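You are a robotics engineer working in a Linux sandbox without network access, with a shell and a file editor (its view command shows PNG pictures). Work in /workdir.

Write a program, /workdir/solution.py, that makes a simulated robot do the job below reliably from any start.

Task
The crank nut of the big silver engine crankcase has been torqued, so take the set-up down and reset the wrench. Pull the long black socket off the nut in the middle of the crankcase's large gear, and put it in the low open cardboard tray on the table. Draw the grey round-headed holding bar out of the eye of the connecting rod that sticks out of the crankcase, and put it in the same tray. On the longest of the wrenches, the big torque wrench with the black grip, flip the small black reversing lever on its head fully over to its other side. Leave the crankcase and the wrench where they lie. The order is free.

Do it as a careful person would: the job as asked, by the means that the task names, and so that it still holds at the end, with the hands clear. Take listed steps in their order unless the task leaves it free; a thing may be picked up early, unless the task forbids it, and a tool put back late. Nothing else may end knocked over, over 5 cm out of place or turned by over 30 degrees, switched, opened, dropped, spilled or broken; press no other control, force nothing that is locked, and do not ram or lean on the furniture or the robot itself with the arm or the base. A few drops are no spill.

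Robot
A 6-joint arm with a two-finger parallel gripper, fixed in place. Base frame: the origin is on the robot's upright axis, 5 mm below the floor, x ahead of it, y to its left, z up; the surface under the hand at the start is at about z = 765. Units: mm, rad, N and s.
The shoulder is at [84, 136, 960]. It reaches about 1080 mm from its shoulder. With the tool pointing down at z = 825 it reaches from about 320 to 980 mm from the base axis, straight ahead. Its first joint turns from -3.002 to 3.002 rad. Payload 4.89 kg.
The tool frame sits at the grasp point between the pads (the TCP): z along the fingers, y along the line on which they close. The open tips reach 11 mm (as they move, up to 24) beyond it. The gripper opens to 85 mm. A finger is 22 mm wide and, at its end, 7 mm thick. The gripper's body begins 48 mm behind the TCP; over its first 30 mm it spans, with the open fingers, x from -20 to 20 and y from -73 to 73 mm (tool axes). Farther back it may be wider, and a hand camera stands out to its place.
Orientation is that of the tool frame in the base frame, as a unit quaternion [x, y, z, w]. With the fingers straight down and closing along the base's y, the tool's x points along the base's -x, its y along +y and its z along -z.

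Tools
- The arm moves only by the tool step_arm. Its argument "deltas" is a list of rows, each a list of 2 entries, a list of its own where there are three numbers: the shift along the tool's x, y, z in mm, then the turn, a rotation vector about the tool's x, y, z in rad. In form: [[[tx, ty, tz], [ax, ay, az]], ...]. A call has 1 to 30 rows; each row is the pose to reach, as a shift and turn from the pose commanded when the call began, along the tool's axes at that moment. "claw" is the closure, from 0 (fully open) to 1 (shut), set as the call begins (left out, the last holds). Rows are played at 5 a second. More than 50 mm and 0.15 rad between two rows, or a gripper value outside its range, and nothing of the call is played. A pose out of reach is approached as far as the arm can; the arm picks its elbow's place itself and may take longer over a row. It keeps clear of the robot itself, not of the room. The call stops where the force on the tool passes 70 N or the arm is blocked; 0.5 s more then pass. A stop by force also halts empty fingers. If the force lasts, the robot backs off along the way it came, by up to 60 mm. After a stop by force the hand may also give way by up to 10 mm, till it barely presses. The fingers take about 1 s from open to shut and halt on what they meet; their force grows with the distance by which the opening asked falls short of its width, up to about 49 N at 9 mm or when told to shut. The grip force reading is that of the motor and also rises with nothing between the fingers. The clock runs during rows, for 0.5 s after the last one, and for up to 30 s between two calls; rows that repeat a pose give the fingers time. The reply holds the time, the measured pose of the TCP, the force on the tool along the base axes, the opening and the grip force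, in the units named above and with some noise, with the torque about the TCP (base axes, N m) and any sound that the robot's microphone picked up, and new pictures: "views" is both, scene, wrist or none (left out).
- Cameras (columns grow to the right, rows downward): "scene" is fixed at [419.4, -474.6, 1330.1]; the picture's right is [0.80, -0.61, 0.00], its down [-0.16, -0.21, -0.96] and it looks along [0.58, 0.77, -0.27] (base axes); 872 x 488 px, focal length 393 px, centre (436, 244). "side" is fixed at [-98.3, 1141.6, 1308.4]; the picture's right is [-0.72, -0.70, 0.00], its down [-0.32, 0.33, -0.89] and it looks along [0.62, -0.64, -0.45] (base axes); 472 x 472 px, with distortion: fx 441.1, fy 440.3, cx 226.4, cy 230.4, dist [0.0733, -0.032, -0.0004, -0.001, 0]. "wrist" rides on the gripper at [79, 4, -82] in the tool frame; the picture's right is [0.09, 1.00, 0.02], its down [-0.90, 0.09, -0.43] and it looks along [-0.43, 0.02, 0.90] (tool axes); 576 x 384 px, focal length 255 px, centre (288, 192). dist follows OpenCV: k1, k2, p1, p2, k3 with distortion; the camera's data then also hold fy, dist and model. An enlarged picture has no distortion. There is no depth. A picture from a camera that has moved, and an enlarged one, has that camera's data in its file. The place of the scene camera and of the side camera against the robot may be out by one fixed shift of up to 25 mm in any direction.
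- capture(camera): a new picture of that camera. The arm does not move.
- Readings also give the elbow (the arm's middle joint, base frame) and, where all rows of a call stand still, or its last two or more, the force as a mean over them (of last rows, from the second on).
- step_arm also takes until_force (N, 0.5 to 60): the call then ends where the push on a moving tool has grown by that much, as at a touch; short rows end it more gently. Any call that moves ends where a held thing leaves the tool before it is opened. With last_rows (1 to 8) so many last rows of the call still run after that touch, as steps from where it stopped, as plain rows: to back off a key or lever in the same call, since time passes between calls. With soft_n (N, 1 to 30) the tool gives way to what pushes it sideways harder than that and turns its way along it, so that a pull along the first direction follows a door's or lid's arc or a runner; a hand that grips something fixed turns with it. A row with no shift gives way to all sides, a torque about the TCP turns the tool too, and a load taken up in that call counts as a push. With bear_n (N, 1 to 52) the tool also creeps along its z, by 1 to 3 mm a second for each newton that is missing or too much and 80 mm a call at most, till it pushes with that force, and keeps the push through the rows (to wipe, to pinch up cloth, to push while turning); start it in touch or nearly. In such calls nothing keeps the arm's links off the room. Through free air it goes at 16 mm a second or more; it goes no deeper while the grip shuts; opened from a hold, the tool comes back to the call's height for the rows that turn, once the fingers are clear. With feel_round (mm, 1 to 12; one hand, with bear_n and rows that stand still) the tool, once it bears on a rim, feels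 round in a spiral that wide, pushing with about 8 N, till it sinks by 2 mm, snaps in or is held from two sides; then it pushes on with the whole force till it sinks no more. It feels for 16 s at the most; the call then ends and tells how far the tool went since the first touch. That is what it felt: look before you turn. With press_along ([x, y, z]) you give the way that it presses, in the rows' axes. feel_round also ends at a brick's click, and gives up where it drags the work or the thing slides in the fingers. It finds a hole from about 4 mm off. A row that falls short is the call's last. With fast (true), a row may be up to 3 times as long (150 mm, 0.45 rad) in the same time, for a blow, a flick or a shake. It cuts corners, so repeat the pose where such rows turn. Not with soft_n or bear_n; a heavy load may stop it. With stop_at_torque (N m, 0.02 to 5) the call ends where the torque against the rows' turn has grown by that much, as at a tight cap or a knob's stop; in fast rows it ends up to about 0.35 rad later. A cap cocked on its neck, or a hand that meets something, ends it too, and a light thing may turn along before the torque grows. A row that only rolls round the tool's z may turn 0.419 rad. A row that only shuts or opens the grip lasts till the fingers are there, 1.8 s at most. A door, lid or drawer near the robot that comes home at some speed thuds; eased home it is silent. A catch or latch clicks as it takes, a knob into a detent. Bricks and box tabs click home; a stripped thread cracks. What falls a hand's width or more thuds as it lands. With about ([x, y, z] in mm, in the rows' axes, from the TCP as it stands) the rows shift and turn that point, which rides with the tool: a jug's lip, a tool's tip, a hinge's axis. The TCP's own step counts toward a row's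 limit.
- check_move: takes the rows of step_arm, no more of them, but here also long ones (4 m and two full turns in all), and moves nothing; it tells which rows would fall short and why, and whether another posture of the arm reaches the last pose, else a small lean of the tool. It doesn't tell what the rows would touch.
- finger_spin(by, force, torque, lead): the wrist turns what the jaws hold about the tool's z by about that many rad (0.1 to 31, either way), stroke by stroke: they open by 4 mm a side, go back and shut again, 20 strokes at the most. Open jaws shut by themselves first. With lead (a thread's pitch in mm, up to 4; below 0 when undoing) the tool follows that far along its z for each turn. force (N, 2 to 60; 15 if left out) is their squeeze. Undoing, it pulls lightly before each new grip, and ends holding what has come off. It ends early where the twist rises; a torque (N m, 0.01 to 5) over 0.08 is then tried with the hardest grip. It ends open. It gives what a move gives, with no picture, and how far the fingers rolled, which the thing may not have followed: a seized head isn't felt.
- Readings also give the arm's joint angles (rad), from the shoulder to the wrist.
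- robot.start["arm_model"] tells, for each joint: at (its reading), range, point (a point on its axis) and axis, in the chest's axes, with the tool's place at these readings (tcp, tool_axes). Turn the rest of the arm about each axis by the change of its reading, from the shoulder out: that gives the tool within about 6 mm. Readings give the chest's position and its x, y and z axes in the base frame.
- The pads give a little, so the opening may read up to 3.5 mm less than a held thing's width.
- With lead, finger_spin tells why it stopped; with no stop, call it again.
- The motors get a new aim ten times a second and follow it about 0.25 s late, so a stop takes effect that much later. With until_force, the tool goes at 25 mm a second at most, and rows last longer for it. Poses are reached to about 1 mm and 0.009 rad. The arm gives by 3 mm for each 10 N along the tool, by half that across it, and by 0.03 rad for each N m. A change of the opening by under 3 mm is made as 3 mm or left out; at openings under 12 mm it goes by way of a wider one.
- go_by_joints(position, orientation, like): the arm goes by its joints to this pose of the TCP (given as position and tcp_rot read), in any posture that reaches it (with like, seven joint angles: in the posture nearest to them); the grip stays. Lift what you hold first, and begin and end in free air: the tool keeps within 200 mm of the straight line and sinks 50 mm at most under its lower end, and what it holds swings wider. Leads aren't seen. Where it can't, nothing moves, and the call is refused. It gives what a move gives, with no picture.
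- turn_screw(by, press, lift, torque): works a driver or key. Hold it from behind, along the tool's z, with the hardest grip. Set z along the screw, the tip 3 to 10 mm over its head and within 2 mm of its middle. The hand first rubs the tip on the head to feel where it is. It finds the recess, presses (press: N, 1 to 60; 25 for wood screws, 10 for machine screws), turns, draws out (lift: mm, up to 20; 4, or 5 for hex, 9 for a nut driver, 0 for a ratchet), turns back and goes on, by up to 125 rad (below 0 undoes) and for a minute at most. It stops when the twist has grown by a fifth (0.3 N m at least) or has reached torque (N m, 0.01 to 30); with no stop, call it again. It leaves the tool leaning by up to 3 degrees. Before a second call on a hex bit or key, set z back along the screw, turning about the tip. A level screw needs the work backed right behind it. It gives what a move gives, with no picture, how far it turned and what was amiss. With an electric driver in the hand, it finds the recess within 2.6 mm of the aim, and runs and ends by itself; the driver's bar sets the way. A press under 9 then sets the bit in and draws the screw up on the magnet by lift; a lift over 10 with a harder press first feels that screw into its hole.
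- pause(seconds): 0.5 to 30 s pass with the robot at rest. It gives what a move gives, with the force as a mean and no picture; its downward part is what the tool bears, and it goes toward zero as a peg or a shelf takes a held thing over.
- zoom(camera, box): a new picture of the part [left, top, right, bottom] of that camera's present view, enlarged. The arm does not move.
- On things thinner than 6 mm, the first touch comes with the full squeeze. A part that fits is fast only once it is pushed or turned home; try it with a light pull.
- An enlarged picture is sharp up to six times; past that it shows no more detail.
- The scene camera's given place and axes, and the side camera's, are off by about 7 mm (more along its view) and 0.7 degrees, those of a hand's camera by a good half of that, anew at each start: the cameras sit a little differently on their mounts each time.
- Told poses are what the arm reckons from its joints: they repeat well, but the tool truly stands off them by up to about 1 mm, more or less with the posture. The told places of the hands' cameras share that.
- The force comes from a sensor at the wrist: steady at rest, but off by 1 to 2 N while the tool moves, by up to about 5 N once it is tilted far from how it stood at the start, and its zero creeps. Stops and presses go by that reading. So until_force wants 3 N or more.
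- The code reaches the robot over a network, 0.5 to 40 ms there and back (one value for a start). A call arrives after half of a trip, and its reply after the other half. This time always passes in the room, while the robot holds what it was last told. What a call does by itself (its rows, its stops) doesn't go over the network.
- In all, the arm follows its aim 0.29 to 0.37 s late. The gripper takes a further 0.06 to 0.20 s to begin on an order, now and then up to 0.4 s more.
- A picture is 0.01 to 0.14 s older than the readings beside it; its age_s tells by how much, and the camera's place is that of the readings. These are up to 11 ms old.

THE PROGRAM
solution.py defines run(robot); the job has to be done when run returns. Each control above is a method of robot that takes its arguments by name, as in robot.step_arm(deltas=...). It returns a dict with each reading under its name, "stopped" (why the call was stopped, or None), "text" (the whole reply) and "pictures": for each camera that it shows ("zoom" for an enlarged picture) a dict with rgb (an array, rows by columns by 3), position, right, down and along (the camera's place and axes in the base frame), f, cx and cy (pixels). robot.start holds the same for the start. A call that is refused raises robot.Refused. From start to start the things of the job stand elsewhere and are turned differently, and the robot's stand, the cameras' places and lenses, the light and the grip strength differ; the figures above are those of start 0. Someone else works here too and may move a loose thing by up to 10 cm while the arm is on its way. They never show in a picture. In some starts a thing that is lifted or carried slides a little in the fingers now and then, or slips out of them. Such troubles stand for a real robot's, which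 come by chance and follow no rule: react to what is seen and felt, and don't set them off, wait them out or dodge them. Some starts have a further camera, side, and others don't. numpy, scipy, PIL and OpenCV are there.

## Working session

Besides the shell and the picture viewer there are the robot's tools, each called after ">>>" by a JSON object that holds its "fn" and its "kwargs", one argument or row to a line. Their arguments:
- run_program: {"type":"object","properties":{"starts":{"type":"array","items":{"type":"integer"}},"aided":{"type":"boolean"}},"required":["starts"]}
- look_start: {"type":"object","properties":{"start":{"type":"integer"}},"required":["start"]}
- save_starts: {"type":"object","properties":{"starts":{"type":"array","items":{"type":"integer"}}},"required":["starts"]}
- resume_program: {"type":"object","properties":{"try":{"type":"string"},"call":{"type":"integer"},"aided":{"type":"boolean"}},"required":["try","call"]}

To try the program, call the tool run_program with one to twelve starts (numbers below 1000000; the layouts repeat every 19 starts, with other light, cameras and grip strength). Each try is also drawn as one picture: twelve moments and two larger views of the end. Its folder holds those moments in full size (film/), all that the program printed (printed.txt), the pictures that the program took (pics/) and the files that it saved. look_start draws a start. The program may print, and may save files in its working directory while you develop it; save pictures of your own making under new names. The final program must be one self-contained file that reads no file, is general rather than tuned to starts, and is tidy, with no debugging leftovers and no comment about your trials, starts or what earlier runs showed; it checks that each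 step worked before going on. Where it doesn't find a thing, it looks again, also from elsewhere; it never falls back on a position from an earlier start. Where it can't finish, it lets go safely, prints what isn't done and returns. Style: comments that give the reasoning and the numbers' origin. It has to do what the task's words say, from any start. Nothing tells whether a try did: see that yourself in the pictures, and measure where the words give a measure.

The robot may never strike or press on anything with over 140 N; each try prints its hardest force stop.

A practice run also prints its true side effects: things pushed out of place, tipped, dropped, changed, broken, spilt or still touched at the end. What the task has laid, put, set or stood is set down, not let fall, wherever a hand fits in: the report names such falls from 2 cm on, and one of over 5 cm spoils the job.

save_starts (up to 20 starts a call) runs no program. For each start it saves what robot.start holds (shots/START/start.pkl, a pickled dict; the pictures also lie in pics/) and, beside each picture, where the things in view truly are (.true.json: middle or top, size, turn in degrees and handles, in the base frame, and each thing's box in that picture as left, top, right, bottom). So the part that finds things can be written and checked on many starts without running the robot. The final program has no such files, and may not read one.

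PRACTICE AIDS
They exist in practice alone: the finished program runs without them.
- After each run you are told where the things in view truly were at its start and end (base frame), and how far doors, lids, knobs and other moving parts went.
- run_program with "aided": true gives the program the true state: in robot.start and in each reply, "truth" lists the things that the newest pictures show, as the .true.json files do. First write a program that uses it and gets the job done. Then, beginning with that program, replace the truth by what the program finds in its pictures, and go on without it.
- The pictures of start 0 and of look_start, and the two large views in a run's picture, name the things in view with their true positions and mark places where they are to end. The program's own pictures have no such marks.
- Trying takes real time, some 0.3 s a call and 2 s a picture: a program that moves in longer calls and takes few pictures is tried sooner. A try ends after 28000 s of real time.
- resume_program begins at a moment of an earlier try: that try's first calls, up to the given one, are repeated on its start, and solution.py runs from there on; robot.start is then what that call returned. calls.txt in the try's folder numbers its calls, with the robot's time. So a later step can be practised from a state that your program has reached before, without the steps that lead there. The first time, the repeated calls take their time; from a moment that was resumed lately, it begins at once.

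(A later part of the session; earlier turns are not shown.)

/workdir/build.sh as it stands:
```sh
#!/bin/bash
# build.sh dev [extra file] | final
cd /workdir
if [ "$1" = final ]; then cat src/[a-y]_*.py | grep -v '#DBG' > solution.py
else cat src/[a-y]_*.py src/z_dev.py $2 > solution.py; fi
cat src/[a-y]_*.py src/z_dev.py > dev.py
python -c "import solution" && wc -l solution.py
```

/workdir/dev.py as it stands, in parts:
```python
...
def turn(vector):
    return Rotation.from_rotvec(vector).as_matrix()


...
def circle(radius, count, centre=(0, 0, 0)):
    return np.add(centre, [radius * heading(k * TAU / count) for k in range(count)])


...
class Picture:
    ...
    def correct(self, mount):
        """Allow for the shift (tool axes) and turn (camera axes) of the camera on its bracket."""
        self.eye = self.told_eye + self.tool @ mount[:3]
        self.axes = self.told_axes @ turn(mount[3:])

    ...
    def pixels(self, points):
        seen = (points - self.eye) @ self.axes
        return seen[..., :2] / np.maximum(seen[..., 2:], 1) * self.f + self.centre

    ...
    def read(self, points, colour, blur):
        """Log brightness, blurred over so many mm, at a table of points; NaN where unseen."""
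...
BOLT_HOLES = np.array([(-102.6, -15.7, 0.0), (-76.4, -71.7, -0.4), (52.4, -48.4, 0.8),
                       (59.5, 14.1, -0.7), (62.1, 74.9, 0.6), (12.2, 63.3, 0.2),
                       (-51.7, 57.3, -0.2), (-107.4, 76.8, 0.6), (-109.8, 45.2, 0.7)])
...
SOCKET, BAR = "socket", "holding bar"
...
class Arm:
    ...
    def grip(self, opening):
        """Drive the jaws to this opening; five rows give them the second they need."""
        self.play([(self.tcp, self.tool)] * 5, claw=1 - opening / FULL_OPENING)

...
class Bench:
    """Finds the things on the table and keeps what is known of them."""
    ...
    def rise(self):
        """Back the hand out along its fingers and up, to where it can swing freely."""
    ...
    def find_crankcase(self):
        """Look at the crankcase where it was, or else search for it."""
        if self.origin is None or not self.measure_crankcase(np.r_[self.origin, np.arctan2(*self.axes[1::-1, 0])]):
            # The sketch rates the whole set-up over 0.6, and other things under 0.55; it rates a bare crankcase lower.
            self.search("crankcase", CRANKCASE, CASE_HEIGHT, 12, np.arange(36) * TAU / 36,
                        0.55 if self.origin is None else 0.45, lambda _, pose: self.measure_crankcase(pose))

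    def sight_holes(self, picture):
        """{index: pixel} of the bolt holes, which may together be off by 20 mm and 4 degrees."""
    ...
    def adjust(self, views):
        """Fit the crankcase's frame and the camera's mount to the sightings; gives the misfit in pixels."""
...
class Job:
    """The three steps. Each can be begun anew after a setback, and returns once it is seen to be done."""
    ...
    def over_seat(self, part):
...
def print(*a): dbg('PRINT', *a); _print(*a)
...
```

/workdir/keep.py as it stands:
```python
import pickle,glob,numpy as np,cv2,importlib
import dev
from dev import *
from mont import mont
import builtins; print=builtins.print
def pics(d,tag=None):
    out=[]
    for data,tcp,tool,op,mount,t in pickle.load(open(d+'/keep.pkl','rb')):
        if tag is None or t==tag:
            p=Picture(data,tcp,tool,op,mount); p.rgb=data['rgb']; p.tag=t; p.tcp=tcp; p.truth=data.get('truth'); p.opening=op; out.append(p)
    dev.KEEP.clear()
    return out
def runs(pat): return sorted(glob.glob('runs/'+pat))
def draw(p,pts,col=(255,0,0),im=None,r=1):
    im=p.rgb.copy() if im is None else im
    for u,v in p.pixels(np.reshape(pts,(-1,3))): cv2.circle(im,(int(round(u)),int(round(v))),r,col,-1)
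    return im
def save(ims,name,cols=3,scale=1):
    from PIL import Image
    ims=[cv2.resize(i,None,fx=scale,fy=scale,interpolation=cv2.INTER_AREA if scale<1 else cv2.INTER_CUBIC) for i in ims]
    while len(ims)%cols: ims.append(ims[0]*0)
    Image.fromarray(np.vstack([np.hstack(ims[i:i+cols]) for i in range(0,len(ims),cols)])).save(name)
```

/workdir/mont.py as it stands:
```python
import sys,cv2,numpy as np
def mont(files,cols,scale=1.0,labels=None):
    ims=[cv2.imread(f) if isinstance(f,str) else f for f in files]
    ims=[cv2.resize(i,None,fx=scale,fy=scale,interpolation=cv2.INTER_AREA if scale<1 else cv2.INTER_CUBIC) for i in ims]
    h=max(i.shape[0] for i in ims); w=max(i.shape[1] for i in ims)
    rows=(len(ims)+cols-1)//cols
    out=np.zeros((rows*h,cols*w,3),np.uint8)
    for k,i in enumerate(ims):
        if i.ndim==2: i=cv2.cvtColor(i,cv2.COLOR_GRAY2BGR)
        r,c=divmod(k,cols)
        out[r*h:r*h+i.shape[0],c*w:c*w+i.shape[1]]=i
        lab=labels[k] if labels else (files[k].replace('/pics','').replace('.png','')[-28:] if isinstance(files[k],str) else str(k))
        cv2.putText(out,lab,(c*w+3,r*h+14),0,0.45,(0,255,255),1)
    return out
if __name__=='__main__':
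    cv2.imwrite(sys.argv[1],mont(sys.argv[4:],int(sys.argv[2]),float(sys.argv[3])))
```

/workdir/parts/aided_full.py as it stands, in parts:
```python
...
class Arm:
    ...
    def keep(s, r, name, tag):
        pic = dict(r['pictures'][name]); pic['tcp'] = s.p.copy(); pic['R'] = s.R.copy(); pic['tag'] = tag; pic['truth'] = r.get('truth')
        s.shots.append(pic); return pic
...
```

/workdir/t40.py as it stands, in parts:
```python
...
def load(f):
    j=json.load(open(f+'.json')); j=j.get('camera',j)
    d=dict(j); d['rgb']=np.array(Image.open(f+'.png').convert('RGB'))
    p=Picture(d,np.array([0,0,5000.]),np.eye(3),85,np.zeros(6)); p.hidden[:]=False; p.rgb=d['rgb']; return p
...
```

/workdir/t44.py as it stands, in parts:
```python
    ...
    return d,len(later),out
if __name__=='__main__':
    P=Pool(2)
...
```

>>> {"fn": "run_program", "kwargs": {
  "starts": [41013,41014,41015,41016,41017,41018,41019]
}}

```text
start 41013: the program ran to its end; ended at 307 s after 170 calls; force stops 0; side effects: none; picture: runs/041_start41013/film.png
truly, at the start (base frame, mm): deep socket middle [849.0, 193.0, 961.0], turned -112.0 degrees; card tray top [634.0, 715.0, 764.0], turned 1.0 degrees; crank holding bar middle [840.0, 89.0, 899.0], turned -115.0 degrees; large torque wrench reversing lever middle [833.0, 395.0, 787.0], turned to -0.0 degrees (shut 0.0, open 50.0); large torque wrench setting grip middle [650.0, 82.0, 779.0], turned to 0.0 degrees (shut 0.0, open 270.0); measuring jug middle [495.0, 438.0, 833.0], turned 60.0 degrees; large starter gear middle [869.0, 181.0, 916.0], turned to 0.0 degrees (shut 0.0, open 360.0); connecting rod middle [854.0, 120.0, 877.0], turned to -12.3 degrees (shut 0.0, open 360.0); cam chain middle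 [808.0, 94.0, 808.0], turned to -3.1 degrees (shut -100.0, open 100.0); crankshaft middle [887.0, 172.0, 876.0], turned to -0.2 degrees (shut 0.0, open 360.0); cam chain middle [829.0, 90.0, 818.0], turned to -5.5 degrees (shut -100.0, open 100.0); small idler gear middle [930.0, 201.0, 937.0], turned to -0.0 degrees (shut 0.0, open 360.0); cam chain middle [853.0, 86.0, 830.0], turned to 1.4 degrees (shut -100.0, open 100.0); large torque wrench middle [774.0, 290.0, 775.0], turned -121.0 degrees; cam chain middle [879.0, 82.0, 842.0], turned to -1.5 degrees (shut -100.0, open 100.0)
truly, at the end (base frame, mm): deep socket middle [678.0, 739.0, 803.0], turned -29.0 degrees; card tray top [634.0, 715.0, 764.0], turned 1.0 degrees; crank holding bar middle [840.0, 89.0, 899.0], turned -115.0 degrees; large torque wrench reversing lever middle [839.0, 392.0, 787.0], turned to 50.0 degrees (shut 0.0, open 50.0); large torque wrench square drive middle [852.0, 420.0, 791.0], turned to 0.0 degrees (shut 0.0, open 360.0); crank nut middle [863.0, 185.0, 930.0], turned -112.0 degrees; small idler gear middle [930.0, 201.0, 937.0], turned to -0.0 degrees (shut 0.0, open 360.0); large starter gear middle [869.0, 181.0, 916.0], turned to 0.0 degrees (shut 0.0, open 360.0); engine crankcase middle [945.0, 311.0, 853.0], turned -112.0 degrees; small torque wrench setting grip middle [747.0, 470.0, 777.0], turned to 0.0 degrees (shut 0.0, open 270.0); bubble wrap middle [892.0, 469.0, 763.0]; small torque wrench middle [886.0, 528.0, 777.0], turned -157.0 degrees; large torque wrench middle [775.0, 291.0, 775.0], turned -121.0 degrees; can lid middle [913.0, 721.0, 943.0], turned -19.0 degrees; taper punch middle [852.0, 545.0, 767.0], turned 112.0 degrees; crankshaft middle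 [887.0, 172.0, 876.0], turned to -0.2 degrees (shut 0.0, open 360.0)
truly, parts that move: large torque wrench reversing lever turns from 0 (shut) to 50 (open) degrees: -0 at the start, -0 to 50 on the way, 50 at the end; large torque wrench setting grip turns from 0 (shut) to 270 (open) degrees: 0 at the start, 0 to 0 on the way, 0 at the end; large starter gear turns from 0 (shut) to 360 (open) degrees: 0 at the start, 0 to 0 on the way, 0 at the end; connecting rod turns from 0 (shut) to 360 (open) degrees: -12.3 at the start, -12.3 to -12.3 on the way, -12.3 at the end; cam chain turns from -100 (shut) to 100 (open) degrees: -3.1 at the start, -3.1 to -3.1 on the way, -3.1 at the end; crankshaft turns from 0 (shut) to 360 (open) degrees: -0.2 at the start, -0.2 to -0.2 on the way, -0.2 at the end; cam chain turns from -100 (shut) to 100 (open) degrees: -5.5 at the start, -5.5 to -5.5 on the way, -5.5 at the end; small idler gear turns from 0 (shut) to 360 (open) degrees: -0 at the start, -0 to -0 on the way, -0 at the end
Setback: the crankcase has been moved.
Setback: the crankcase has been moved.
Setback: the crankcase has been moved.
Setback: the crankcase has been moved.
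Setback: the crankcase has been moved.
Not done: the holding bar is not seen in the tray.

start 41014: the program ran to its end; ended at 191 s after 95 calls; force stops 0; side effects: none; picture: runs/041_start41014/film.png
truly, at the start (base frame, mm): deep socket middle [612.0, 603.0, 954.0], turned -67.0 degrees; card tray top [50.0, 680.0, 758.0], turned -96.0 degrees; crank holding bar middle [679.0, 525.0, 892.0], turned -70.0 degrees; large torque wrench reversing lever middle [458.0, 735.0, 780.0], turned to -0.0 degrees (shut 0.0, open 50.0); lube cap middle [173.0, 435.0, 844.0], turned 179.0 degrees; assembly lube bottle middle [173.0, 435.0, 799.0], turned 179.0 degrees; low cardboard tray middle [50.0, 680.0, 779.0], turned -96.0 degrees
truly, at the end (base frame, mm): deep socket middle [95.0, 701.0, 797.0], turned -30.0 degrees; card tray top [50.0, 680.0, 758.0], turned -96.0 degrees; crank holding bar middle [1.0, 681.0, 772.0], turned -7.0 degrees; large torque wrench reversing lever middle [462.0, 737.0, 780.0], turned to 50.0 degrees (shut 0.0, open 50.0); large torque wrench square drive middle [452.0, 766.0, 785.0], turned to -0.0 degrees (shut 0.0, open 360.0); crank nut middle [628.0, 608.0, 924.0], turned -67.0 degrees; small idler gear middle [664.0, 666.0, 930.0], turned to -0.0 degrees (shut 0.0, open 360.0); small torque wrench setting grip middle [344.0, 727.0, 770.0], turned to 0.0 degrees (shut 0.0, open 270.0); large starter gear middle [635.0, 610.0, 910.0], turned to 0.0 degrees (shut 0.0, open 360.0); engine crankcase middle [597.0, 755.0, 847.0], turned -67.0 degrees; bubble wrap middle [447.0, 830.0, 757.0]; can lid middle [284.0, 1022.0, 936.0], turned 26.0 degrees; small torque wrench middle [402.0, 867.0, 771.0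], turned -112.0 degrees; taper punch middle [365.0, 855.0, 760.0], turned 157.0 degrees; large torque wrench middle [490.0, 620.0, 768.0], turned -75.0 degrees; extension bar middle [459.0, 914.0, 771.0], turned -112.0 degrees
truly, parts that move: large torque wrench reversing lever turns from 0 (shut) to 50 (open) degrees: -0 at the start, -0 to 50 on the way, 50 at the end; large starter gear turns from 0 (shut) to 360 (open) degrees: 0 at the start, 0 to 0 on the way, 0 at the end; small idler gear turns from 0 (shut) to 360 (open) degrees: -0 at the start, -0 to -0 on the way, -0 at the end; crankshaft turns from 0 (shut) to 360 (open) degrees: -0.2 at the start, -0.2 to -0.2 on the way, -0.2 at the end; connecting rod turns from 0 (shut) to 360 (open) degrees: -12.3 at the start, -12.3 to -12.3 on the way, -12.3 at the end; cam chain turns from -100 (shut) to 100 (open) degrees: -1.5 at the start, -1.5 to -1.5 on the way, -1.5 at the end; cam chain turns from -100 (shut) to 100 (open) degrees: 1.4 at the start, 1.4 to 1.4 on the way, 1.4 at the end; chain tensioner guide turns from 0 (shut) to 12 (open) degrees: -0 at the start, -0 to -0 on the way, -0 at the end
Done: socket and bar are in the tray, and the lever is over.

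start 41015: the program ran to its end; ended at 181 s after 90 calls; force stops 0; side effects: none; picture: runs/041_start41015/film.png
truly, at the start (base frame, mm): deep socket middle [586.0, 650.0, 963.0], turned -69.0 degrees; card tray top [116.0, 578.0, 767.0], turned 38.0 degrees; crank holding bar middle [650.0, 568.0, 901.0], turned -73.0 degrees; large torque wrench reversing lever middle [437.0, 788.0, 789.0], turned to -0.0 degrees (shut 0.0, open 50.0); lid middle [398.0, 413.0, 978.0], turned 157.0 degrees; low cardboard tray middle [116.0, 578.0, 788.0], turned 38.0 degrees
truly, at the end (base frame, mm): deep socket middle [135.0, 626.0, 805.0], turned 13.0 degrees; card tray top [116.0, 578.0, 767.0], turned 38.0 degrees; crank holding bar middle [88.0, 549.0, 781.0], turned 38.0 degrees; large torque wrench reversing lever middle [444.0, 790.0, 789.0], turned to 50.0 degrees (shut 0.0, open 50.0); large torque wrench square drive middle [434.0, 819.0, 793.0], turned to -0.0 degrees (shut 0.0, open 360.0); crank nut middle [602.0, 654.0, 933.0], turned -69.0 degrees; small idler gear middle [640.0, 711.0, 939.0], turned to -0.0 degrees (shut 0.0, open 360.0); small torque wrench setting grip middle [323.0, 784.0, 779.0], turned to 0.0 degrees (shut 0.0, open 270.0); engine crankcase middle [577.0, 802.0, 856.0], turned -69.0 degrees; large starter gear middle [609.0, 655.0, 919.0], turned to 0.0 degrees (shut 0.0, open 360.0); bubble wrap middle [430.0, 883.0, 766.0]; small torque wrench middle [386.0, 922.0, 780.0], turned -115.0 degrees; can lid middle [275.0, 1082.0, 945.0], turned 23.0 degrees; taper punch middle [349.0, 911.0, 769.0], turned 155.0 degrees; small torque wrench reversing lever middle [414.0, 956.0, 782.0], turned to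 0.0 degrees (shut 0.0, open 50.0); large torque wrench middle [471.0, 673.0, 777.0], turned -75.0 degrees
truly, parts that move: large torque wrench reversing lever turns from 0 (shut) to 50 (open) degrees: -0 at the start, -0 to 50 on the way, 50 at the end; large starter gear turns from 0 (shut) to 360 (open) degrees: 0 at the start, 0 to 0 on the way, 0 at the end; small idler gear turns from 0 (shut) to 360 (open) degrees: -0 at the start, -0 to -0 on the way, -0 at the end; crankshaft turns from 0 (shut) to 360 (open) degrees: -0.2 at the start, -0.2 to -0.2 on the way, -0.2 at the end; connecting rod turns from 0 (shut) to 360 (open) degrees: -12.3 at the start, -12.3 to -12.2 on the way, -12.3 at the end; cam chain turns from -100 (shut) to 100 (open) degrees: -1.5 at the start, -1.5 to -1.5 on the way, -1.5 at the end; cam chain turns from -100 (shut) to 100 (open) degrees: 1.4 at the start, 1.4 to 1.4 on the way, 1.4 at the end; chain tensioner guide turns from 0 (shut) to 12 (open) degrees: -0 at the start, -0 to -0 on the way, -0 at the end
Done: socket and bar are in the tray, and the lever is over.

start 41016: the program ran to its end; ended at 193 s after 93 calls; force stops 0; side effects: none; picture: runs/041_start41016/film.png
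truly, at the start (base frame, mm): deep socket middle [842.0, 97.0, 961.0], turned -114.0 degrees; card tray top [521.0, 725.0, 764.0], turned -65.0 degrees; crank holding bar middle [830.0, -6.0, 899.0], turned -117.0 degrees; large torque wrench reversing lever middle [833.0, 299.0, 787.0], turned to -0.0 degrees (shut 0.0, open 50.0); large torque wrench setting grip middle [639.0, -7.0, 779.0], turned to 0.0 degrees (shut 0.0, open 270.0); large starter gear middle [861.0, 85.0, 916.0], turned to 0.0 degrees (shut 0.0, open 360.0); connecting rod middle [844.0, 24.0, 877.0], turned to -12.3 degrees (shut 0.0, open 360.0); cam chain middle [797.0, -1.0, 808.0], turned to -3.1 degrees (shut -100.0, open 100.0); cam chain middle [818.0, -5.0, 818.0], turned to -5.5 degrees (shut -100.0, open 100.0); crankshaft middle [879.0, 74.0, 876.0], turned to -0.2 degrees (shut 0.0, open 360.0); cam chain middle [842.0, -10.0, 830.0], turned to 1.4 degrees (shut -100.0, open 100.0); small idler gear middle [923.0, 102.0, 937.0], turned to -0.0 degrees (shut 0.0, open 360.0); chain tensioner guide middle [886.0, -65.0, 874.0], turned to -0.0 degrees (shut 0.0, open 12.0); cam chain middle [868.0, -15.0, 842.0], turned to -1.5 degrees (shut -100.0, open 100.0)
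truly, at the end (base frame, mm): deep socket middle [562.0, 697.0, 803.0], turned -93.0 degrees; card tray top [521.0, 725.0, 764.0], turned -65.0 degrees; crank holding bar middle [501.0, 756.0, 779.0], turned -64.0 degrees; large torque wrench reversing lever middle [838.0, 296.0, 787.0], turned to 50.0 degrees (shut 0.0, open 50.0); large torque wrench square drive middle [852.0, 324.0, 791.0], turned to -0.0 degrees (shut 0.0, open 360.0); small torque wrench setting grip middle [749.0, 377.0, 777.0], turned to 0.0 degrees (shut 0.0, open 270.0); crank nut middle [856.0, 88.0, 930.0], turned -114.0 degrees; small idler gear middle [923.0, 102.0, 937.0], turned to -0.0 degrees (shut 0.0, open 360.0); engine crankcase middle [942.0, 212.0, 853.0], turned -114.0 degrees; bubble wrap middle [895.0, 372.0, 764.0]; large starter gear middle [861.0, 85.0, 916.0], turned to 0.0 degrees (shut 0.0, open 360.0); small torque wrench middle [891.0, 430.0, 777.0], turned -159.0 degrees; can lid middle [925.0, 622.0, 943.0], turned -21.0 degrees; taper punch middle [857.0, 449.0, 767.0], turned 110.0 degrees; large torque wrench middle [772.0, 196.0, 775.0], turned -122.0 degrees; extension bar middle [965.0, 421.0, 778.0], turned -159.0 degrees
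truly, parts that move: large torque wrench reversing lever turns from 0 (shut) to 50 (open) degrees: -0 at the start, -0 to 50 on the way, 50 at the end; large torque wrench setting grip turns from 0 (shut) to 270 (open) degrees: 0 at the start, 0 to 0 on the way, 0 at the end; large starter gear turns from 0 (shut) to 360 (open) degrees: 0 at the start, 0 to 0 on the way, 0 at the end; connecting rod turns from 0 (shut) to 360 (open) degrees: -12.3 at the start, -12.3 to -12.3 on the way, -12.3 at the end; cam chain turns from -100 (shut) to 100 (open) degrees: -3.1 at the start, -3.1 to -3.1 on the way, -3.1 at the end; cam chain turns from -100 (shut) to 100 (open) degrees: -5.5 at the start, -5.6 to -5.5 on the way, -5.6 at the end; crankshaft turns from 0 (shut) to 360 (open) degrees: -0.2 at the start, -0.2 to -0.2 on the way, -0.2 at the end; cam chain turns from -100 (shut) to 100 (open) degrees: 1.4 at the start, 1.4 to 1.4 on the way, 1.4 at the end
Done: socket and bar are in the tray, and the lever is over.

start 41017: the program ran to its end; ended at 186 s after 96 calls; force stops 0; side effects: none; picture: runs/041_start41017/film.png
truly, at the start (base frame, mm): deep socket middle [861.0, 68.0, 966.0], turned -106.0 degrees; card tray top [556.0, 658.0, 769.0], turned -120.0 degrees; crank holding bar middle [862.0, -36.0, 904.0], turned -110.0 degrees; large torque wrench setting grip middle [673.0, -61.0, 784.0], turned to 0.0 degrees (shut 0.0, open 270.0)
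truly, at the end (base frame, mm): deep socket middle [609.0, 664.0, 808.0], turned -61.0 degrees; card tray top [556.0, 658.0, 769.0], turned -120.0 degrees; crank holding bar middle [519.0, 685.0, 784.0], turned -30.0 degrees; large torque wrench reversing lever middle [832.0, 265.0, 792.0], turned to 50.0 degrees (shut 0.0, open 50.0); large torque wrench square drive middle [842.0, 294.0, 797.0], turned to 0.0 degrees (shut 0.0, open 360.0); small idler gear middle [941.0, 83.0, 942.0], turned to -0.0 degrees (shut 0.0, open 360.0); crank nut middle [876.0, 61.0, 936.0], turned -107.0 degrees; engine crankcase middle [946.0, 194.0, 859.0], turned -106.0 degrees; small torque wrench setting grip middle [733.0, 334.0, 782.0], turned to 0.0 degrees (shut 0.0, open 270.0); large starter gear middle [882.0, 58.0, 922.0], turned to 0.0 degrees (shut 0.0, open 360.0); bubble wrap middle [878.0, 347.0, 769.0]; small torque wrench middle [867.0, 405.0, 783.0], turned -152.0 degrees; can lid middle [876.0, 600.0, 948.0], turned -14.0 degrees; taper punch middle [831.0, 419.0, 773.0], turned 118.0 degrees; large torque wrench middle [780.0, 157.0, 780.0], turned -115.0 degrees; extension bar middle [941.0, 405.0, 783.0], turned -152.0 degrees
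truly, parts that move: large torque wrench setting grip turns from 0 (shut) to 270 (open) degrees: 0 at the start, 0 to 0 on the way, 0 at the end; large starter gear turns from 0 (shut) to 360 (open) degrees: 0 at the start, 0 to 0 on the way, 0 at the end; small idler gear turns from 0 (shut) to 360 (open) degrees: -0 at the start, -0 to -0 on the way, -0 at the end; crankshaft turns from 0 (shut) to 360 (open) degrees: -0.2 at the start, -0.2 to -0.2 on the way, -0.2 at the end; cam chain turns from -100 (shut) to 100 (open) degrees: -1.5 at the start, -1.5 to -1.5 on the way, -1.5 at the end; cam chain turns from -100 (shut) to 100 (open) degrees: 1.4 at the start, 1.4 to 1.4 on the way, 1.4 at the end; chain tensioner guide turns from 0 (shut) to 12 (open) degrees: -0 at the start, -0 to -0 on the way, -0 at the end; cam chain turns from -100 (shut) to 100 (open) degrees: -5.5 at the start, -5.6 to -5.5 on the way, -5.6 at the end
Done: socket and bar are in the tray, and the lever is over.

start 41018: the program ran to its end; ended at 184 s after 89 calls; force stops 0; side effects: none; picture: runs/041_start41018/film.png
truly, at the start (base frame, mm): deep socket middle [770.0, 274.0, 959.0], turned -106.0 degrees; card tray top [396.0, 764.0, 763.0], turned -172.0 degrees; crank holding bar middle [772.0, 170.0, 897.0], turned -109.0 degrees; large torque wrench reversing lever middle [733.0, 473.0, 785.0], turned to -0.0 degrees (shut 0.0, open 50.0); measuring jug middle [403.0, 427.0, 831.0], turned 143.0 degrees; large starter gear middle [791.0, 265.0, 915.0], turned to 0.0 degrees (shut 0.0, open 360.0); large torque wrench setting grip middle [584.0, 143.0, 777.0], turned to 0.0 degrees (shut 0.0, open 270.0); connecting rod middle [783.0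, 202.0, 875.0], turned to -12.3 degrees (shut 0.0, open 360.0)
truly, at the end (base frame, mm): deep socket middle [436.0, 797.0, 802.0], turned -23.0 degrees; card tray top [396.0, 764.0, 763.0], turned -172.0 degrees; crank holding bar middle [350.0, 756.0, 777.0], turned 7.0 degrees; large torque wrench reversing lever middle [738.0, 471.0, 785.0], turned to 50.0 degrees (shut 0.0, open 50.0); large torque wrench square drive middle [748.0, 500.0, 790.0], turned to 0.0 degrees (shut 0.0, open 360.0); crank nut middle [785.0, 267.0, 929.0], turned -106.0 degrees; small idler gear middle [849.0, 290.0, 935.0], turned to -0.0 degrees (shut 0.0, open 360.0); small torque wrench setting grip middle [640.0, 539.0, 776.0], turned to 0.0 degrees (shut 0.0, open 270.0); large starter gear middle [791.0, 265.0, 915.0], turned to 0.0 degrees (shut 0.0, open 360.0); engine crankcase middle [854.0, 401.0, 852.0], turned -106.0 degrees; bubble wrap middle [784.0, 553.0, 762.0]; large torque wrench middle [686.0, 363.0, 773.0], turned -114.0 degrees; small torque wrench middle [772.0, 611.0, 776.0], turned -151.0 degrees; taper punch middle [736.0, 624.0, 765.0], turned 118.0 degrees; can lid middle [779.0, 806.0, 941.0], turned -13.0 degrees; crankshaft middle [810.0, 257.0, 875.0], turned to -0.2 degrees (shut 0.0, open 360.0)
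truly, parts that move: large torque wrench reversing lever turns from 0 (shut) to 50 (open) degrees: -0 at the start, -0 to 50 on the way, 50 at the end; large starter gear turns from 0 (shut) to 360 (open) degrees: 0 at the start, 0 to 0 on the way, 0 at the end; large torque wrench setting grip turns from 0 (shut) to 270 (open) degrees: 0 at the start, 0 to 0 on the way, 0 at the end; connecting rod turns from 0 (shut) to 360 (open) degrees: -12.3 at the start, -12.3 to -12.2 on the way, -12.3 at the end; small idler gear turns from 0 (shut) to 360 (open) degrees: -0 at the start, -0 to -0 on the way, -0 at the end; crankshaft turns from 0 (shut) to 360 (open) degrees: -0.2 at the start, -0.2 to -0.2 on the way, -0.2 at the end; cam chain turns from -100 (shut) to 100 (open) degrees: -1.5 at the start, -1.5 to -1.5 on the way, -1.5 at the end; cam chain turns from -100 (shut) to 100 (open) degrees: 1.4 at the start, 1.4 to 1.4 on the way, 1.4 at the end
Done: socket and bar are in the tray, and the lever is over.

start 41019: the program ran to its end; ended at 193 s after 96 calls; force stops 0; side effects: none; picture: runs/041_start41019/film.png
truly, at the start (base frame, mm): deep socket middle [809.0, 109.0, 954.0], turned -113.0 degrees; card tray top [475.0, 551.0, 758.0], turned -62.0 degrees; crank holding bar middle [799.0, 6.0, 892.0], turned -116.0 degrees; large torque wrench reversing lever middle [795.0, 311.0, 780.0], turned to -0.0 degrees (shut 0.0, open 50.0); hand guard bracket middle [395.0, 316.0, 804.0], turned -46.0 degrees
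truly, at the end (base frame, mm): deep socket middle [517.0, 519.0, 797.0], turned -88.0 degrees; card tray top [475.0, 551.0, 758.0], turned -62.0 degrees; crank holding bar middle [459.0, 575.0, 773.0], turned -62.0 degrees; large torque wrench reversing lever middle [801.0, 308.0, 780.0], turned to 50.0 degrees (shut 0.0, open 50.0); large torque wrench square drive middle [812.0, 337.0, 785.0], turned to -0.0 degrees (shut 0.0, open 360.0); small idler gear middle [890.0, 116.0, 931.0], turned to -0.0 degrees (shut 0.0, open 360.0); crank nut middle [823.0, 101.0, 924.0], turned -113.0 degrees; large starter gear middle [829.0, 97.0, 910.0], turned to 0.0 degrees (shut 0.0, open 360.0); engine crankcase middle [907.0, 226.0, 847.0], turned -112.0 degrees; small torque wrench setting grip middle [710.0, 387.0, 771.0], turned to 0.0 degrees (shut 0.0, open 270.0); bubble wrap middle [856.0, 385.0, 757.0]; small torque wrench middle [851.0, 444.0, 771.0], turned -158.0 degrees; can lid middle [880.0, 636.0, 936.0], turned -20.0 degrees; taper punch middle [816.0, 461.0, 761.0], turned 112.0 degrees; large torque wrench middle [742.0, 203.0, 768.0], turned -118.0 degrees; extension bar middle [925.0, 436.0, 771.0], turned -158.0 degrees
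truly, parts that move: large torque wrench reversing lever turns from 0 (shut) to 50 (open) degrees: -0 at the start, -0 to 50 on the way, 50 at the end; large starter gear turns from 0 (shut) to 360 (open) degrees: 0 at the start, 0 to 0 on the way, 0 at the end; small idler gear turns from 0 (shut) to 360 (open) degrees: -0 at the start, -0 to -0 on the way, -0 at the end; crankshaft turns from 0 (shut) to 360 (open) degrees: -0.2 at the start, -0.2 to -0.2 on the way, -0.2 at the end; connecting rod turns from 0 (shut) to 360 (open) degrees: -12.3 at the start, -12.3 to -12.3 on the way, -12.3 at the end; cam chain turns from -100 (shut) to 100 (open) degrees: -1.5 at the start, -1.5 to -1.5 on the way, -1.5 at the end; cam chain turns from -100 (shut) to 100 (open) degrees: 1.4 at the start, 1.4 to 1.4 on the way, 1.4 at the end; chain tensioner guide turns from 0 (shut) to 12 (open) degrees: -0 at the start, -0 to -0 on the way, -0 at the end
Done: socket and bar are in the tray, and the lever is over.
```

View /workdir/runs/040_start41010/film.png

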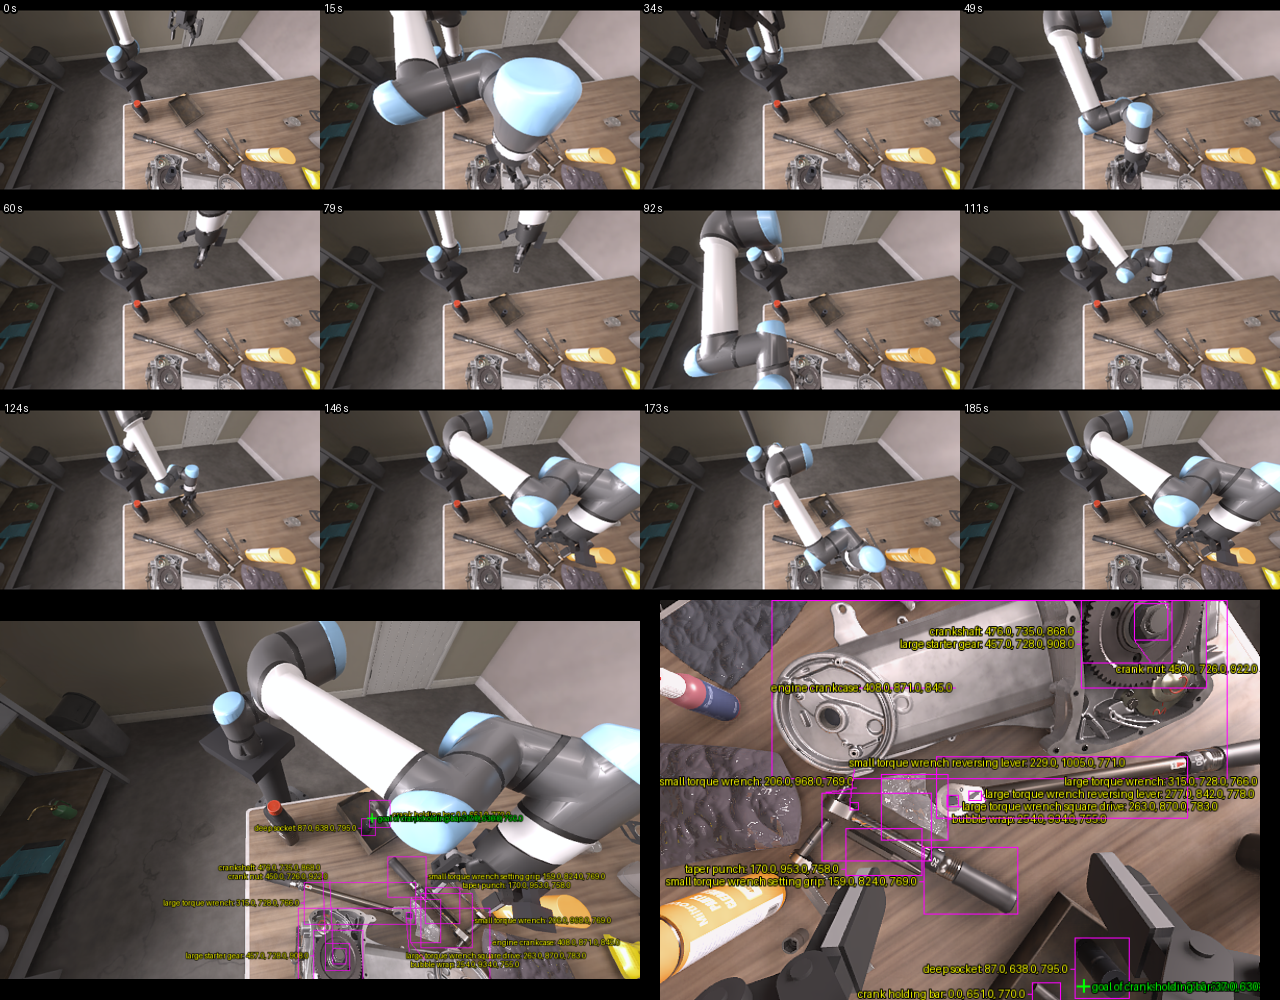

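```bash
cd /workdir; python - <<'E'
import re,glob,numpy as np
np.set_printoptions(precision=2,suppress=True,linewidth=200)
R=[]
for d in sum([glob.glob(f'runs/{r}_start*') for r in ('012','021','024','025','035','037','039')],[]):
    m=re.findall(r'^check case (.*)',open(d+'/log.txt').read(),re.M)
    if len(m)==2: R.append([[float(x) for x in re.findall(r'-?\d+\.?\d*',s)][:3] for s in m])
R=np.array(R)
for k in (0,1): print(k,len(R),'mean',R[:,k].mean(0),'sd',R[:,k].std(0),'largest',np.sort(np.hypot(*R[:,k,1:].T))[-6:])
E
cat > chk.py <<'E'
# practice: measure the crankcase, then only hover over both seats
def _run(robot):
    job = Job(robot)
    for _ in range(2):
        job.bench.rise(); job.arm.grip(85)
        job.bench.find_crankcase()
        for part in (SOCKET, BAR):
            try: job.over_seat(part)
            except Setback as e: print(e)
            job.arm.grip(85)
E
./build.sh dev chk.py
```

```text
0 49 mean [0.59 0.65 0.21] sd [0.12 0.32 0.45] largest [1.22 1.35 1.36 1.46 1.52 1.6 ]
1 49 mean [ 0.71  0.56 -1.3 ] sd [0.05 0.55 0.34] largest [1.91 1.96 1.97 2.03 2.08 2.21]
1248 solution.py
```

>>> {"fn": "run_program", "kwargs": {
  "starts": [41013],
  "aided": true
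}}

```text
start 41013: the program ran to its end; ended at 86 s after 54 calls; force stops 0; side effects: none; picture: runs/042_start41013/film.png
truly, at the start (base frame, mm): deep socket middle [849.0, 193.0, 961.0], turned -112.0 degrees; card tray top [634.0, 715.0, 764.0], turned 1.0 degrees; crank holding bar middle [840.0, 89.0, 899.0], turned -115.0 degrees; large torque wrench reversing lever middle [833.0, 395.0, 787.0], turned to -0.0 degrees (shut 0.0, open 50.0); large torque wrench setting grip middle [650.0, 82.0, 779.0], turned to 0.0 degrees (shut 0.0, open 270.0); measuring jug middle [495.0, 438.0, 833.0], turned 60.0 degrees; large starter gear middle [869.0, 181.0, 916.0], turned to 0.0 degrees (shut 0.0, open 360.0); connecting rod middle [854.0, 120.0, 877.0], turned to -12.3 degrees (shut 0.0, open 360.0); cam chain middle [808.0, 94.0, 808.0], turned to -3.1 degrees (shut -100.0, open 100.0); crankshaft middle [887.0, 172.0, 876.0], turned to -0.2 degrees (shut 0.0, open 360.0); cam chain middle [829.0, 90.0, 818.0], turned to -5.5 degrees (shut -100.0, open 100.0); small idler gear middle [930.0, 201.0, 937.0], turned to -0.0 degrees (shut 0.0, open 360.0); cam chain middle [853.0, 86.0, 830.0], turned to 1.4 degrees (shut -100.0, open 100.0); large torque wrench middle [774.0, 290.0, 775.0], turned -121.0 degrees; cam chain middle [879.0, 82.0, 842.0], turned to -1.5 degrees (shut -100.0, open 100.0)
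truly, at the end (base frame, mm): deep socket middle [849.0, 193.0, 961.0], turned -112.0 degrees; card tray top [634.0, 715.0, 764.0], turned 1.0 degrees; crank holding bar middle [840.0, 89.0, 899.0], turned -115.0 degrees; large torque wrench reversing lever middle [833.0, 395.0, 787.0], turned to -0.0 degrees (shut 0.0, open 50.0); large starter gear middle [869.0, 181.0, 916.0], turned to 0.0 degrees (shut 0.0, open 360.0); connecting rod middle [854.0, 120.0, 877.0], turned to -12.3 degrees (shut 0.0, open 360.0); small idler gear middle [930.0, 201.0, 937.0], turned to -0.0 degrees (shut 0.0, open 360.0); crankshaft middle [887.0, 172.0, 876.0], turned to -0.2 degrees (shut 0.0, open 360.0); chain tensioner guide middle [899.0, 33.0, 874.0], turned to -0.0 degrees (shut 0.0, open 12.0); cam chain middle [879.0, 82.0, 842.0], turned to -1.5 degrees (shut -100.0, open 100.0); cam chain middle [829.0, 90.0, 818.0], turned to -5.5 degrees (shut -100.0, open 100.0); bottle cap middle [984.0, -39.0, 948.0], turned -125.0 degrees; cam chain middle [808.0, 94.0, 808.0], turned to -3.1 degrees (shut -100.0, open 100.0); lamp tail button middle [924.0, 54.0, 782.0], slid to -0.0 (shut 0.0, open 3.0); engine crankcase middle [945.0, 311.0, 853.0], turned -112.0 degrees; stubby inspection lamp middle [949.0, 95.0, 780.0], turned 149.0 degrees
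truly, parts that move: large torque wrench reversing lever turns from 0 (shut) to 50 (open) degrees: -0 at the start, -0 to -0 on the way, -0 at the end; large torque wrench setting grip turns from 0 (shut) to 270 (open) degrees: 0 at the start, 0 to 0 on the way, 0 at the end; large starter gear turns from 0 (shut) to 360 (open) degrees: 0 at the start, 0 to 0 on the way, 0 at the end; connecting rod turns from 0 (shut) to 360 (open) degrees: -12.3 at the start, -12.3 to -12.3 on the way, -12.3 at the end; cam chain turns from -100 (shut) to 100 (open) degrees: -3.1 at the start, -3.1 to -3.1 on the way, -3.1 at the end; crankshaft turns from 0 (shut) to 360 (open) degrees: -0.2 at the start, -0.2 to -0.2 on the way, -0.2 at the end; cam chain turns from -100 (shut) to 100 (open) degrees: -5.5 at the start, -5.5 to -5.5 on the way, -5.5 at the end; small idler gear turns from 0 (shut) to 360 (open) degrees: -0 at the start, -0 to -0 on the way, -0 at the end
the crankcase has been moved
the crankcase has been moved
```

```bash
cd /workdir && grep "check case\|^adjust\|^holes\|socket top\|bar hole\|aim lean" runs/042_start41013/log.txt | cut -c1-170
```

```text
aim lean 0.00 [0.94 0.35 0.  ] [0.94 0.35 0.  ]
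aim lean 0.00 [0.97 0.22 0.  ] [ 1.02 -0.01  0.45]
holes [0, 1, 2, 3, 4, 5, 6, 7, 8]
adjust 0.05 [863.78 181.47 913.17] [-0.    0.    0.    0.81 -1.33 -0.78] [-113.13 -455.95 -509.67]
aim lean 0.00 [0.98 0.22 0.  ] [-0.11 -1.09  0.22]
holes [0, 1, 2, 3, 4, 5, 6, 8]
adjust 0.09 [869.59 180.59 914.16] [-5.42 -0.23 -1.38  0.25 -1.53 -0.54] [-110.42 -451.66 -508.76]
aim lean 0.00 [0.98 0.22 0.  ] [ 0.1   1.09 -0.21]
holes [0, 1, 2, 3, 4, 6, 7, 8]
adjust 0.12 [869.37 180.73 915.13] [-4.95 -0.18 -1.99 -0.76 -1.45  4.23] [-108.39 -455.74 -512.41]
aim lean 0.00 [0.98 0.22 0.  ] [ 1.02 -0.01  0.45]
holes [1, 2, 3, 4, 7, 8]
adjust 0.21 [868.99 180.54 916.74] [-6.63  0.66 -4.69  6.83 -4.55 19.36] [-108.75 -449.62 -529.38]
socket top 0.54 [-1.83  0.76 87.59  0.  ]
bar hole 0.88 [ 1.16 -2.87  0.    0.  ]
check case 0.36 [0.   1.64 0.   0.  ]
check case 0.06 [ 2.48 -0.75  0.    0.  ]
aim lean 0.00 [0.98 0.22 0.  ] [ 1.02 -0.03  0.45]
holes [0, 1, 2, 3, 4, 5, 6, 7, 8]
adjust 0.07 [864.17 181.59 913.38] [-0.    0.   -0.    0.92 -0.88 -0.6 ] [-115.45 -456.68 -510.28]
aim lean 0.00 [0.98 0.22 0.  ] [-0.11 -1.09  0.22]
holes [0, 1, 2, 3, 4, 5, 6, 8]
adjust 0.11 [869.61 180.72 914.54] [-4.67 -0.08 -1.26 -1.05 -1.51 -0.54] [-112.9  -453.48 -508.94]
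aim lean 0.00 [0.98 0.22 0.  ] [ 0.11  1.09 -0.22]
holes [0, 1, 2, 3, 4, 6, 7, 8]
adjust 0.14 [869.65 180.65 914.6 ] [-4.38 -0.21 -1.07 -2.38 -1.01  1.4 ] [-110.27 -456.92 -509.49]
aim lean 0.00 [0.98 0.22 0.  ] [ 1.02 -0.01  0.45]
holes [1, 2, 3, 4, 7, 8]
adjust 0.26 [869.27 180.42 916.33] [-5.81  0.9  -3.76  4.59 -5.25 23.11] [-109.29 -449.25 -533.24]
socket top 0.56 [-2.13  0.64 87.84  0.  ]
bar hole 0.92 [ 1.04 -2.4   0.    0.  ]
check case 0.36 [-0.65  1.7   0.    0.  ]
check case 0.15 [2.21 0.02 0.   0.  ]
```

```bash
cd /workdir && cat > t45.py <<'E'
from keep import *
import re,types
arr=lambda s:np.array([float(x) for x in re.findall(r'-?\d+\.?\d*',s)])
def replay(d,n=4,first=0):
    L=open(d+'/log.txt').read()
    a=arr(re.findall(r'^adjust (.*)',L,re.M)[0])
    b=Bench(types.SimpleNamespace(mount=np.zeros(6))); b.origin=a[1:4]; b.axes=turn(a[10:13]/1e3)
    views=[]
    for p in pics(d,'case')[first:first+n]:
        p.correct(b.arm.mount); views.append((p,b.sight_holes(p)))
        pred={i:p.pixels(b.origin+b.axes@BOLT_HOLES[i]) for i in range(9)}
        m=b.adjust(views)
    return b,views,pred,m
if __name__=='__main__':
    d='runs/042_start41013'
    b,views,pred,m=replay(d)
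    p,px=views[-1]
    print({i:(px[i]-pred[i]).round(1).tolist() for i in px}, p.f, [k[0].get('age_s') for k in pickle.load(open(d+'/keep.pkl','rb'))])
    im=cv2.resize(p.rgb,None,fx=2,fy=2,interpolation=cv2.INTER_CUBIC)
    for i in pred: cv2.circle(im,tuple(int(round(x*2+.5)) for x in pred[i]),2,(255,0,0),-1)
    for i in px: cv2.circle(im,tuple(int(round(x*2+.5)) for x in px[i]),2,(0,255,0),-1)
    save([im[60:700,230:950]],'v/v4.png',1)
E
python t45.py; grep -n "#" runs/042_start41013/log.txt | sed -n 1,9p | cut -c1-140
```

```text
{1: [3.0, 3.5], 2: [1.7, 4.4], 3: [1.3, 3.5], 4: [0.9, 3.1], 7: [1.5, 2.6], 8: [1.7, 2.8]} 513.6 [0.026, 0.036, 0.043, 0.029, 0.045, 0.025, 0.029, 0.028, 0.026, 0.048, 0.048, 0.04, 0.033, 0.025]
5:  #1 t=1.7 n=5 {'claw': 0.0} [534.7, 177.9, 1110.4] F [0.1, -0.1, 0.3] w 85.10 g 0.10 
7:  #3 t=4.0 n=8 {} [527.0, 174.8, 1330.5] F [0.1, -0.3, -0.4] w 85.10 g 0.00 
11:  #6 t=8.5 n=12 {} [785.4, 226.4, 1120.6] F [-0.9, -0.8, 0.6] w 85.10 g 0.00 
15:  #9 t=13.2 n=17 {} [786.0, 241.4, 1105.7] F [0.2, -1.2, 0.6] w 85.10 g 0.10 
19:  #12 t=20.8 n=30 {} [748.7, 174.5, 1099.4] F [-0.9, -0.4, 1.1] w 85.10 g 0.00 
20:  #13 t=21.6 n=1 {} [748.8, 173.2, 1098.4] F [-1.0, -0.5, 1.1] w 85.10 g 0.10 
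24:  #16 t=26.8 n=18 {} [756.5, 76.1, 1075.6] F [-0.1, 0.4, 0.4] w 85.10 g 0.00 
29:  #18 t=28.8 n=2 {} [756.3, 76.3, 1099.7] F [0.0, -0.7, -1.1] w 85.10 g 0.10 
30:  #19 t=31.8 n=11 {} [783.3, 216.1, 1101.1] F [-1.1, -1.2, 1.1] w 85.10 g 0.00 
```

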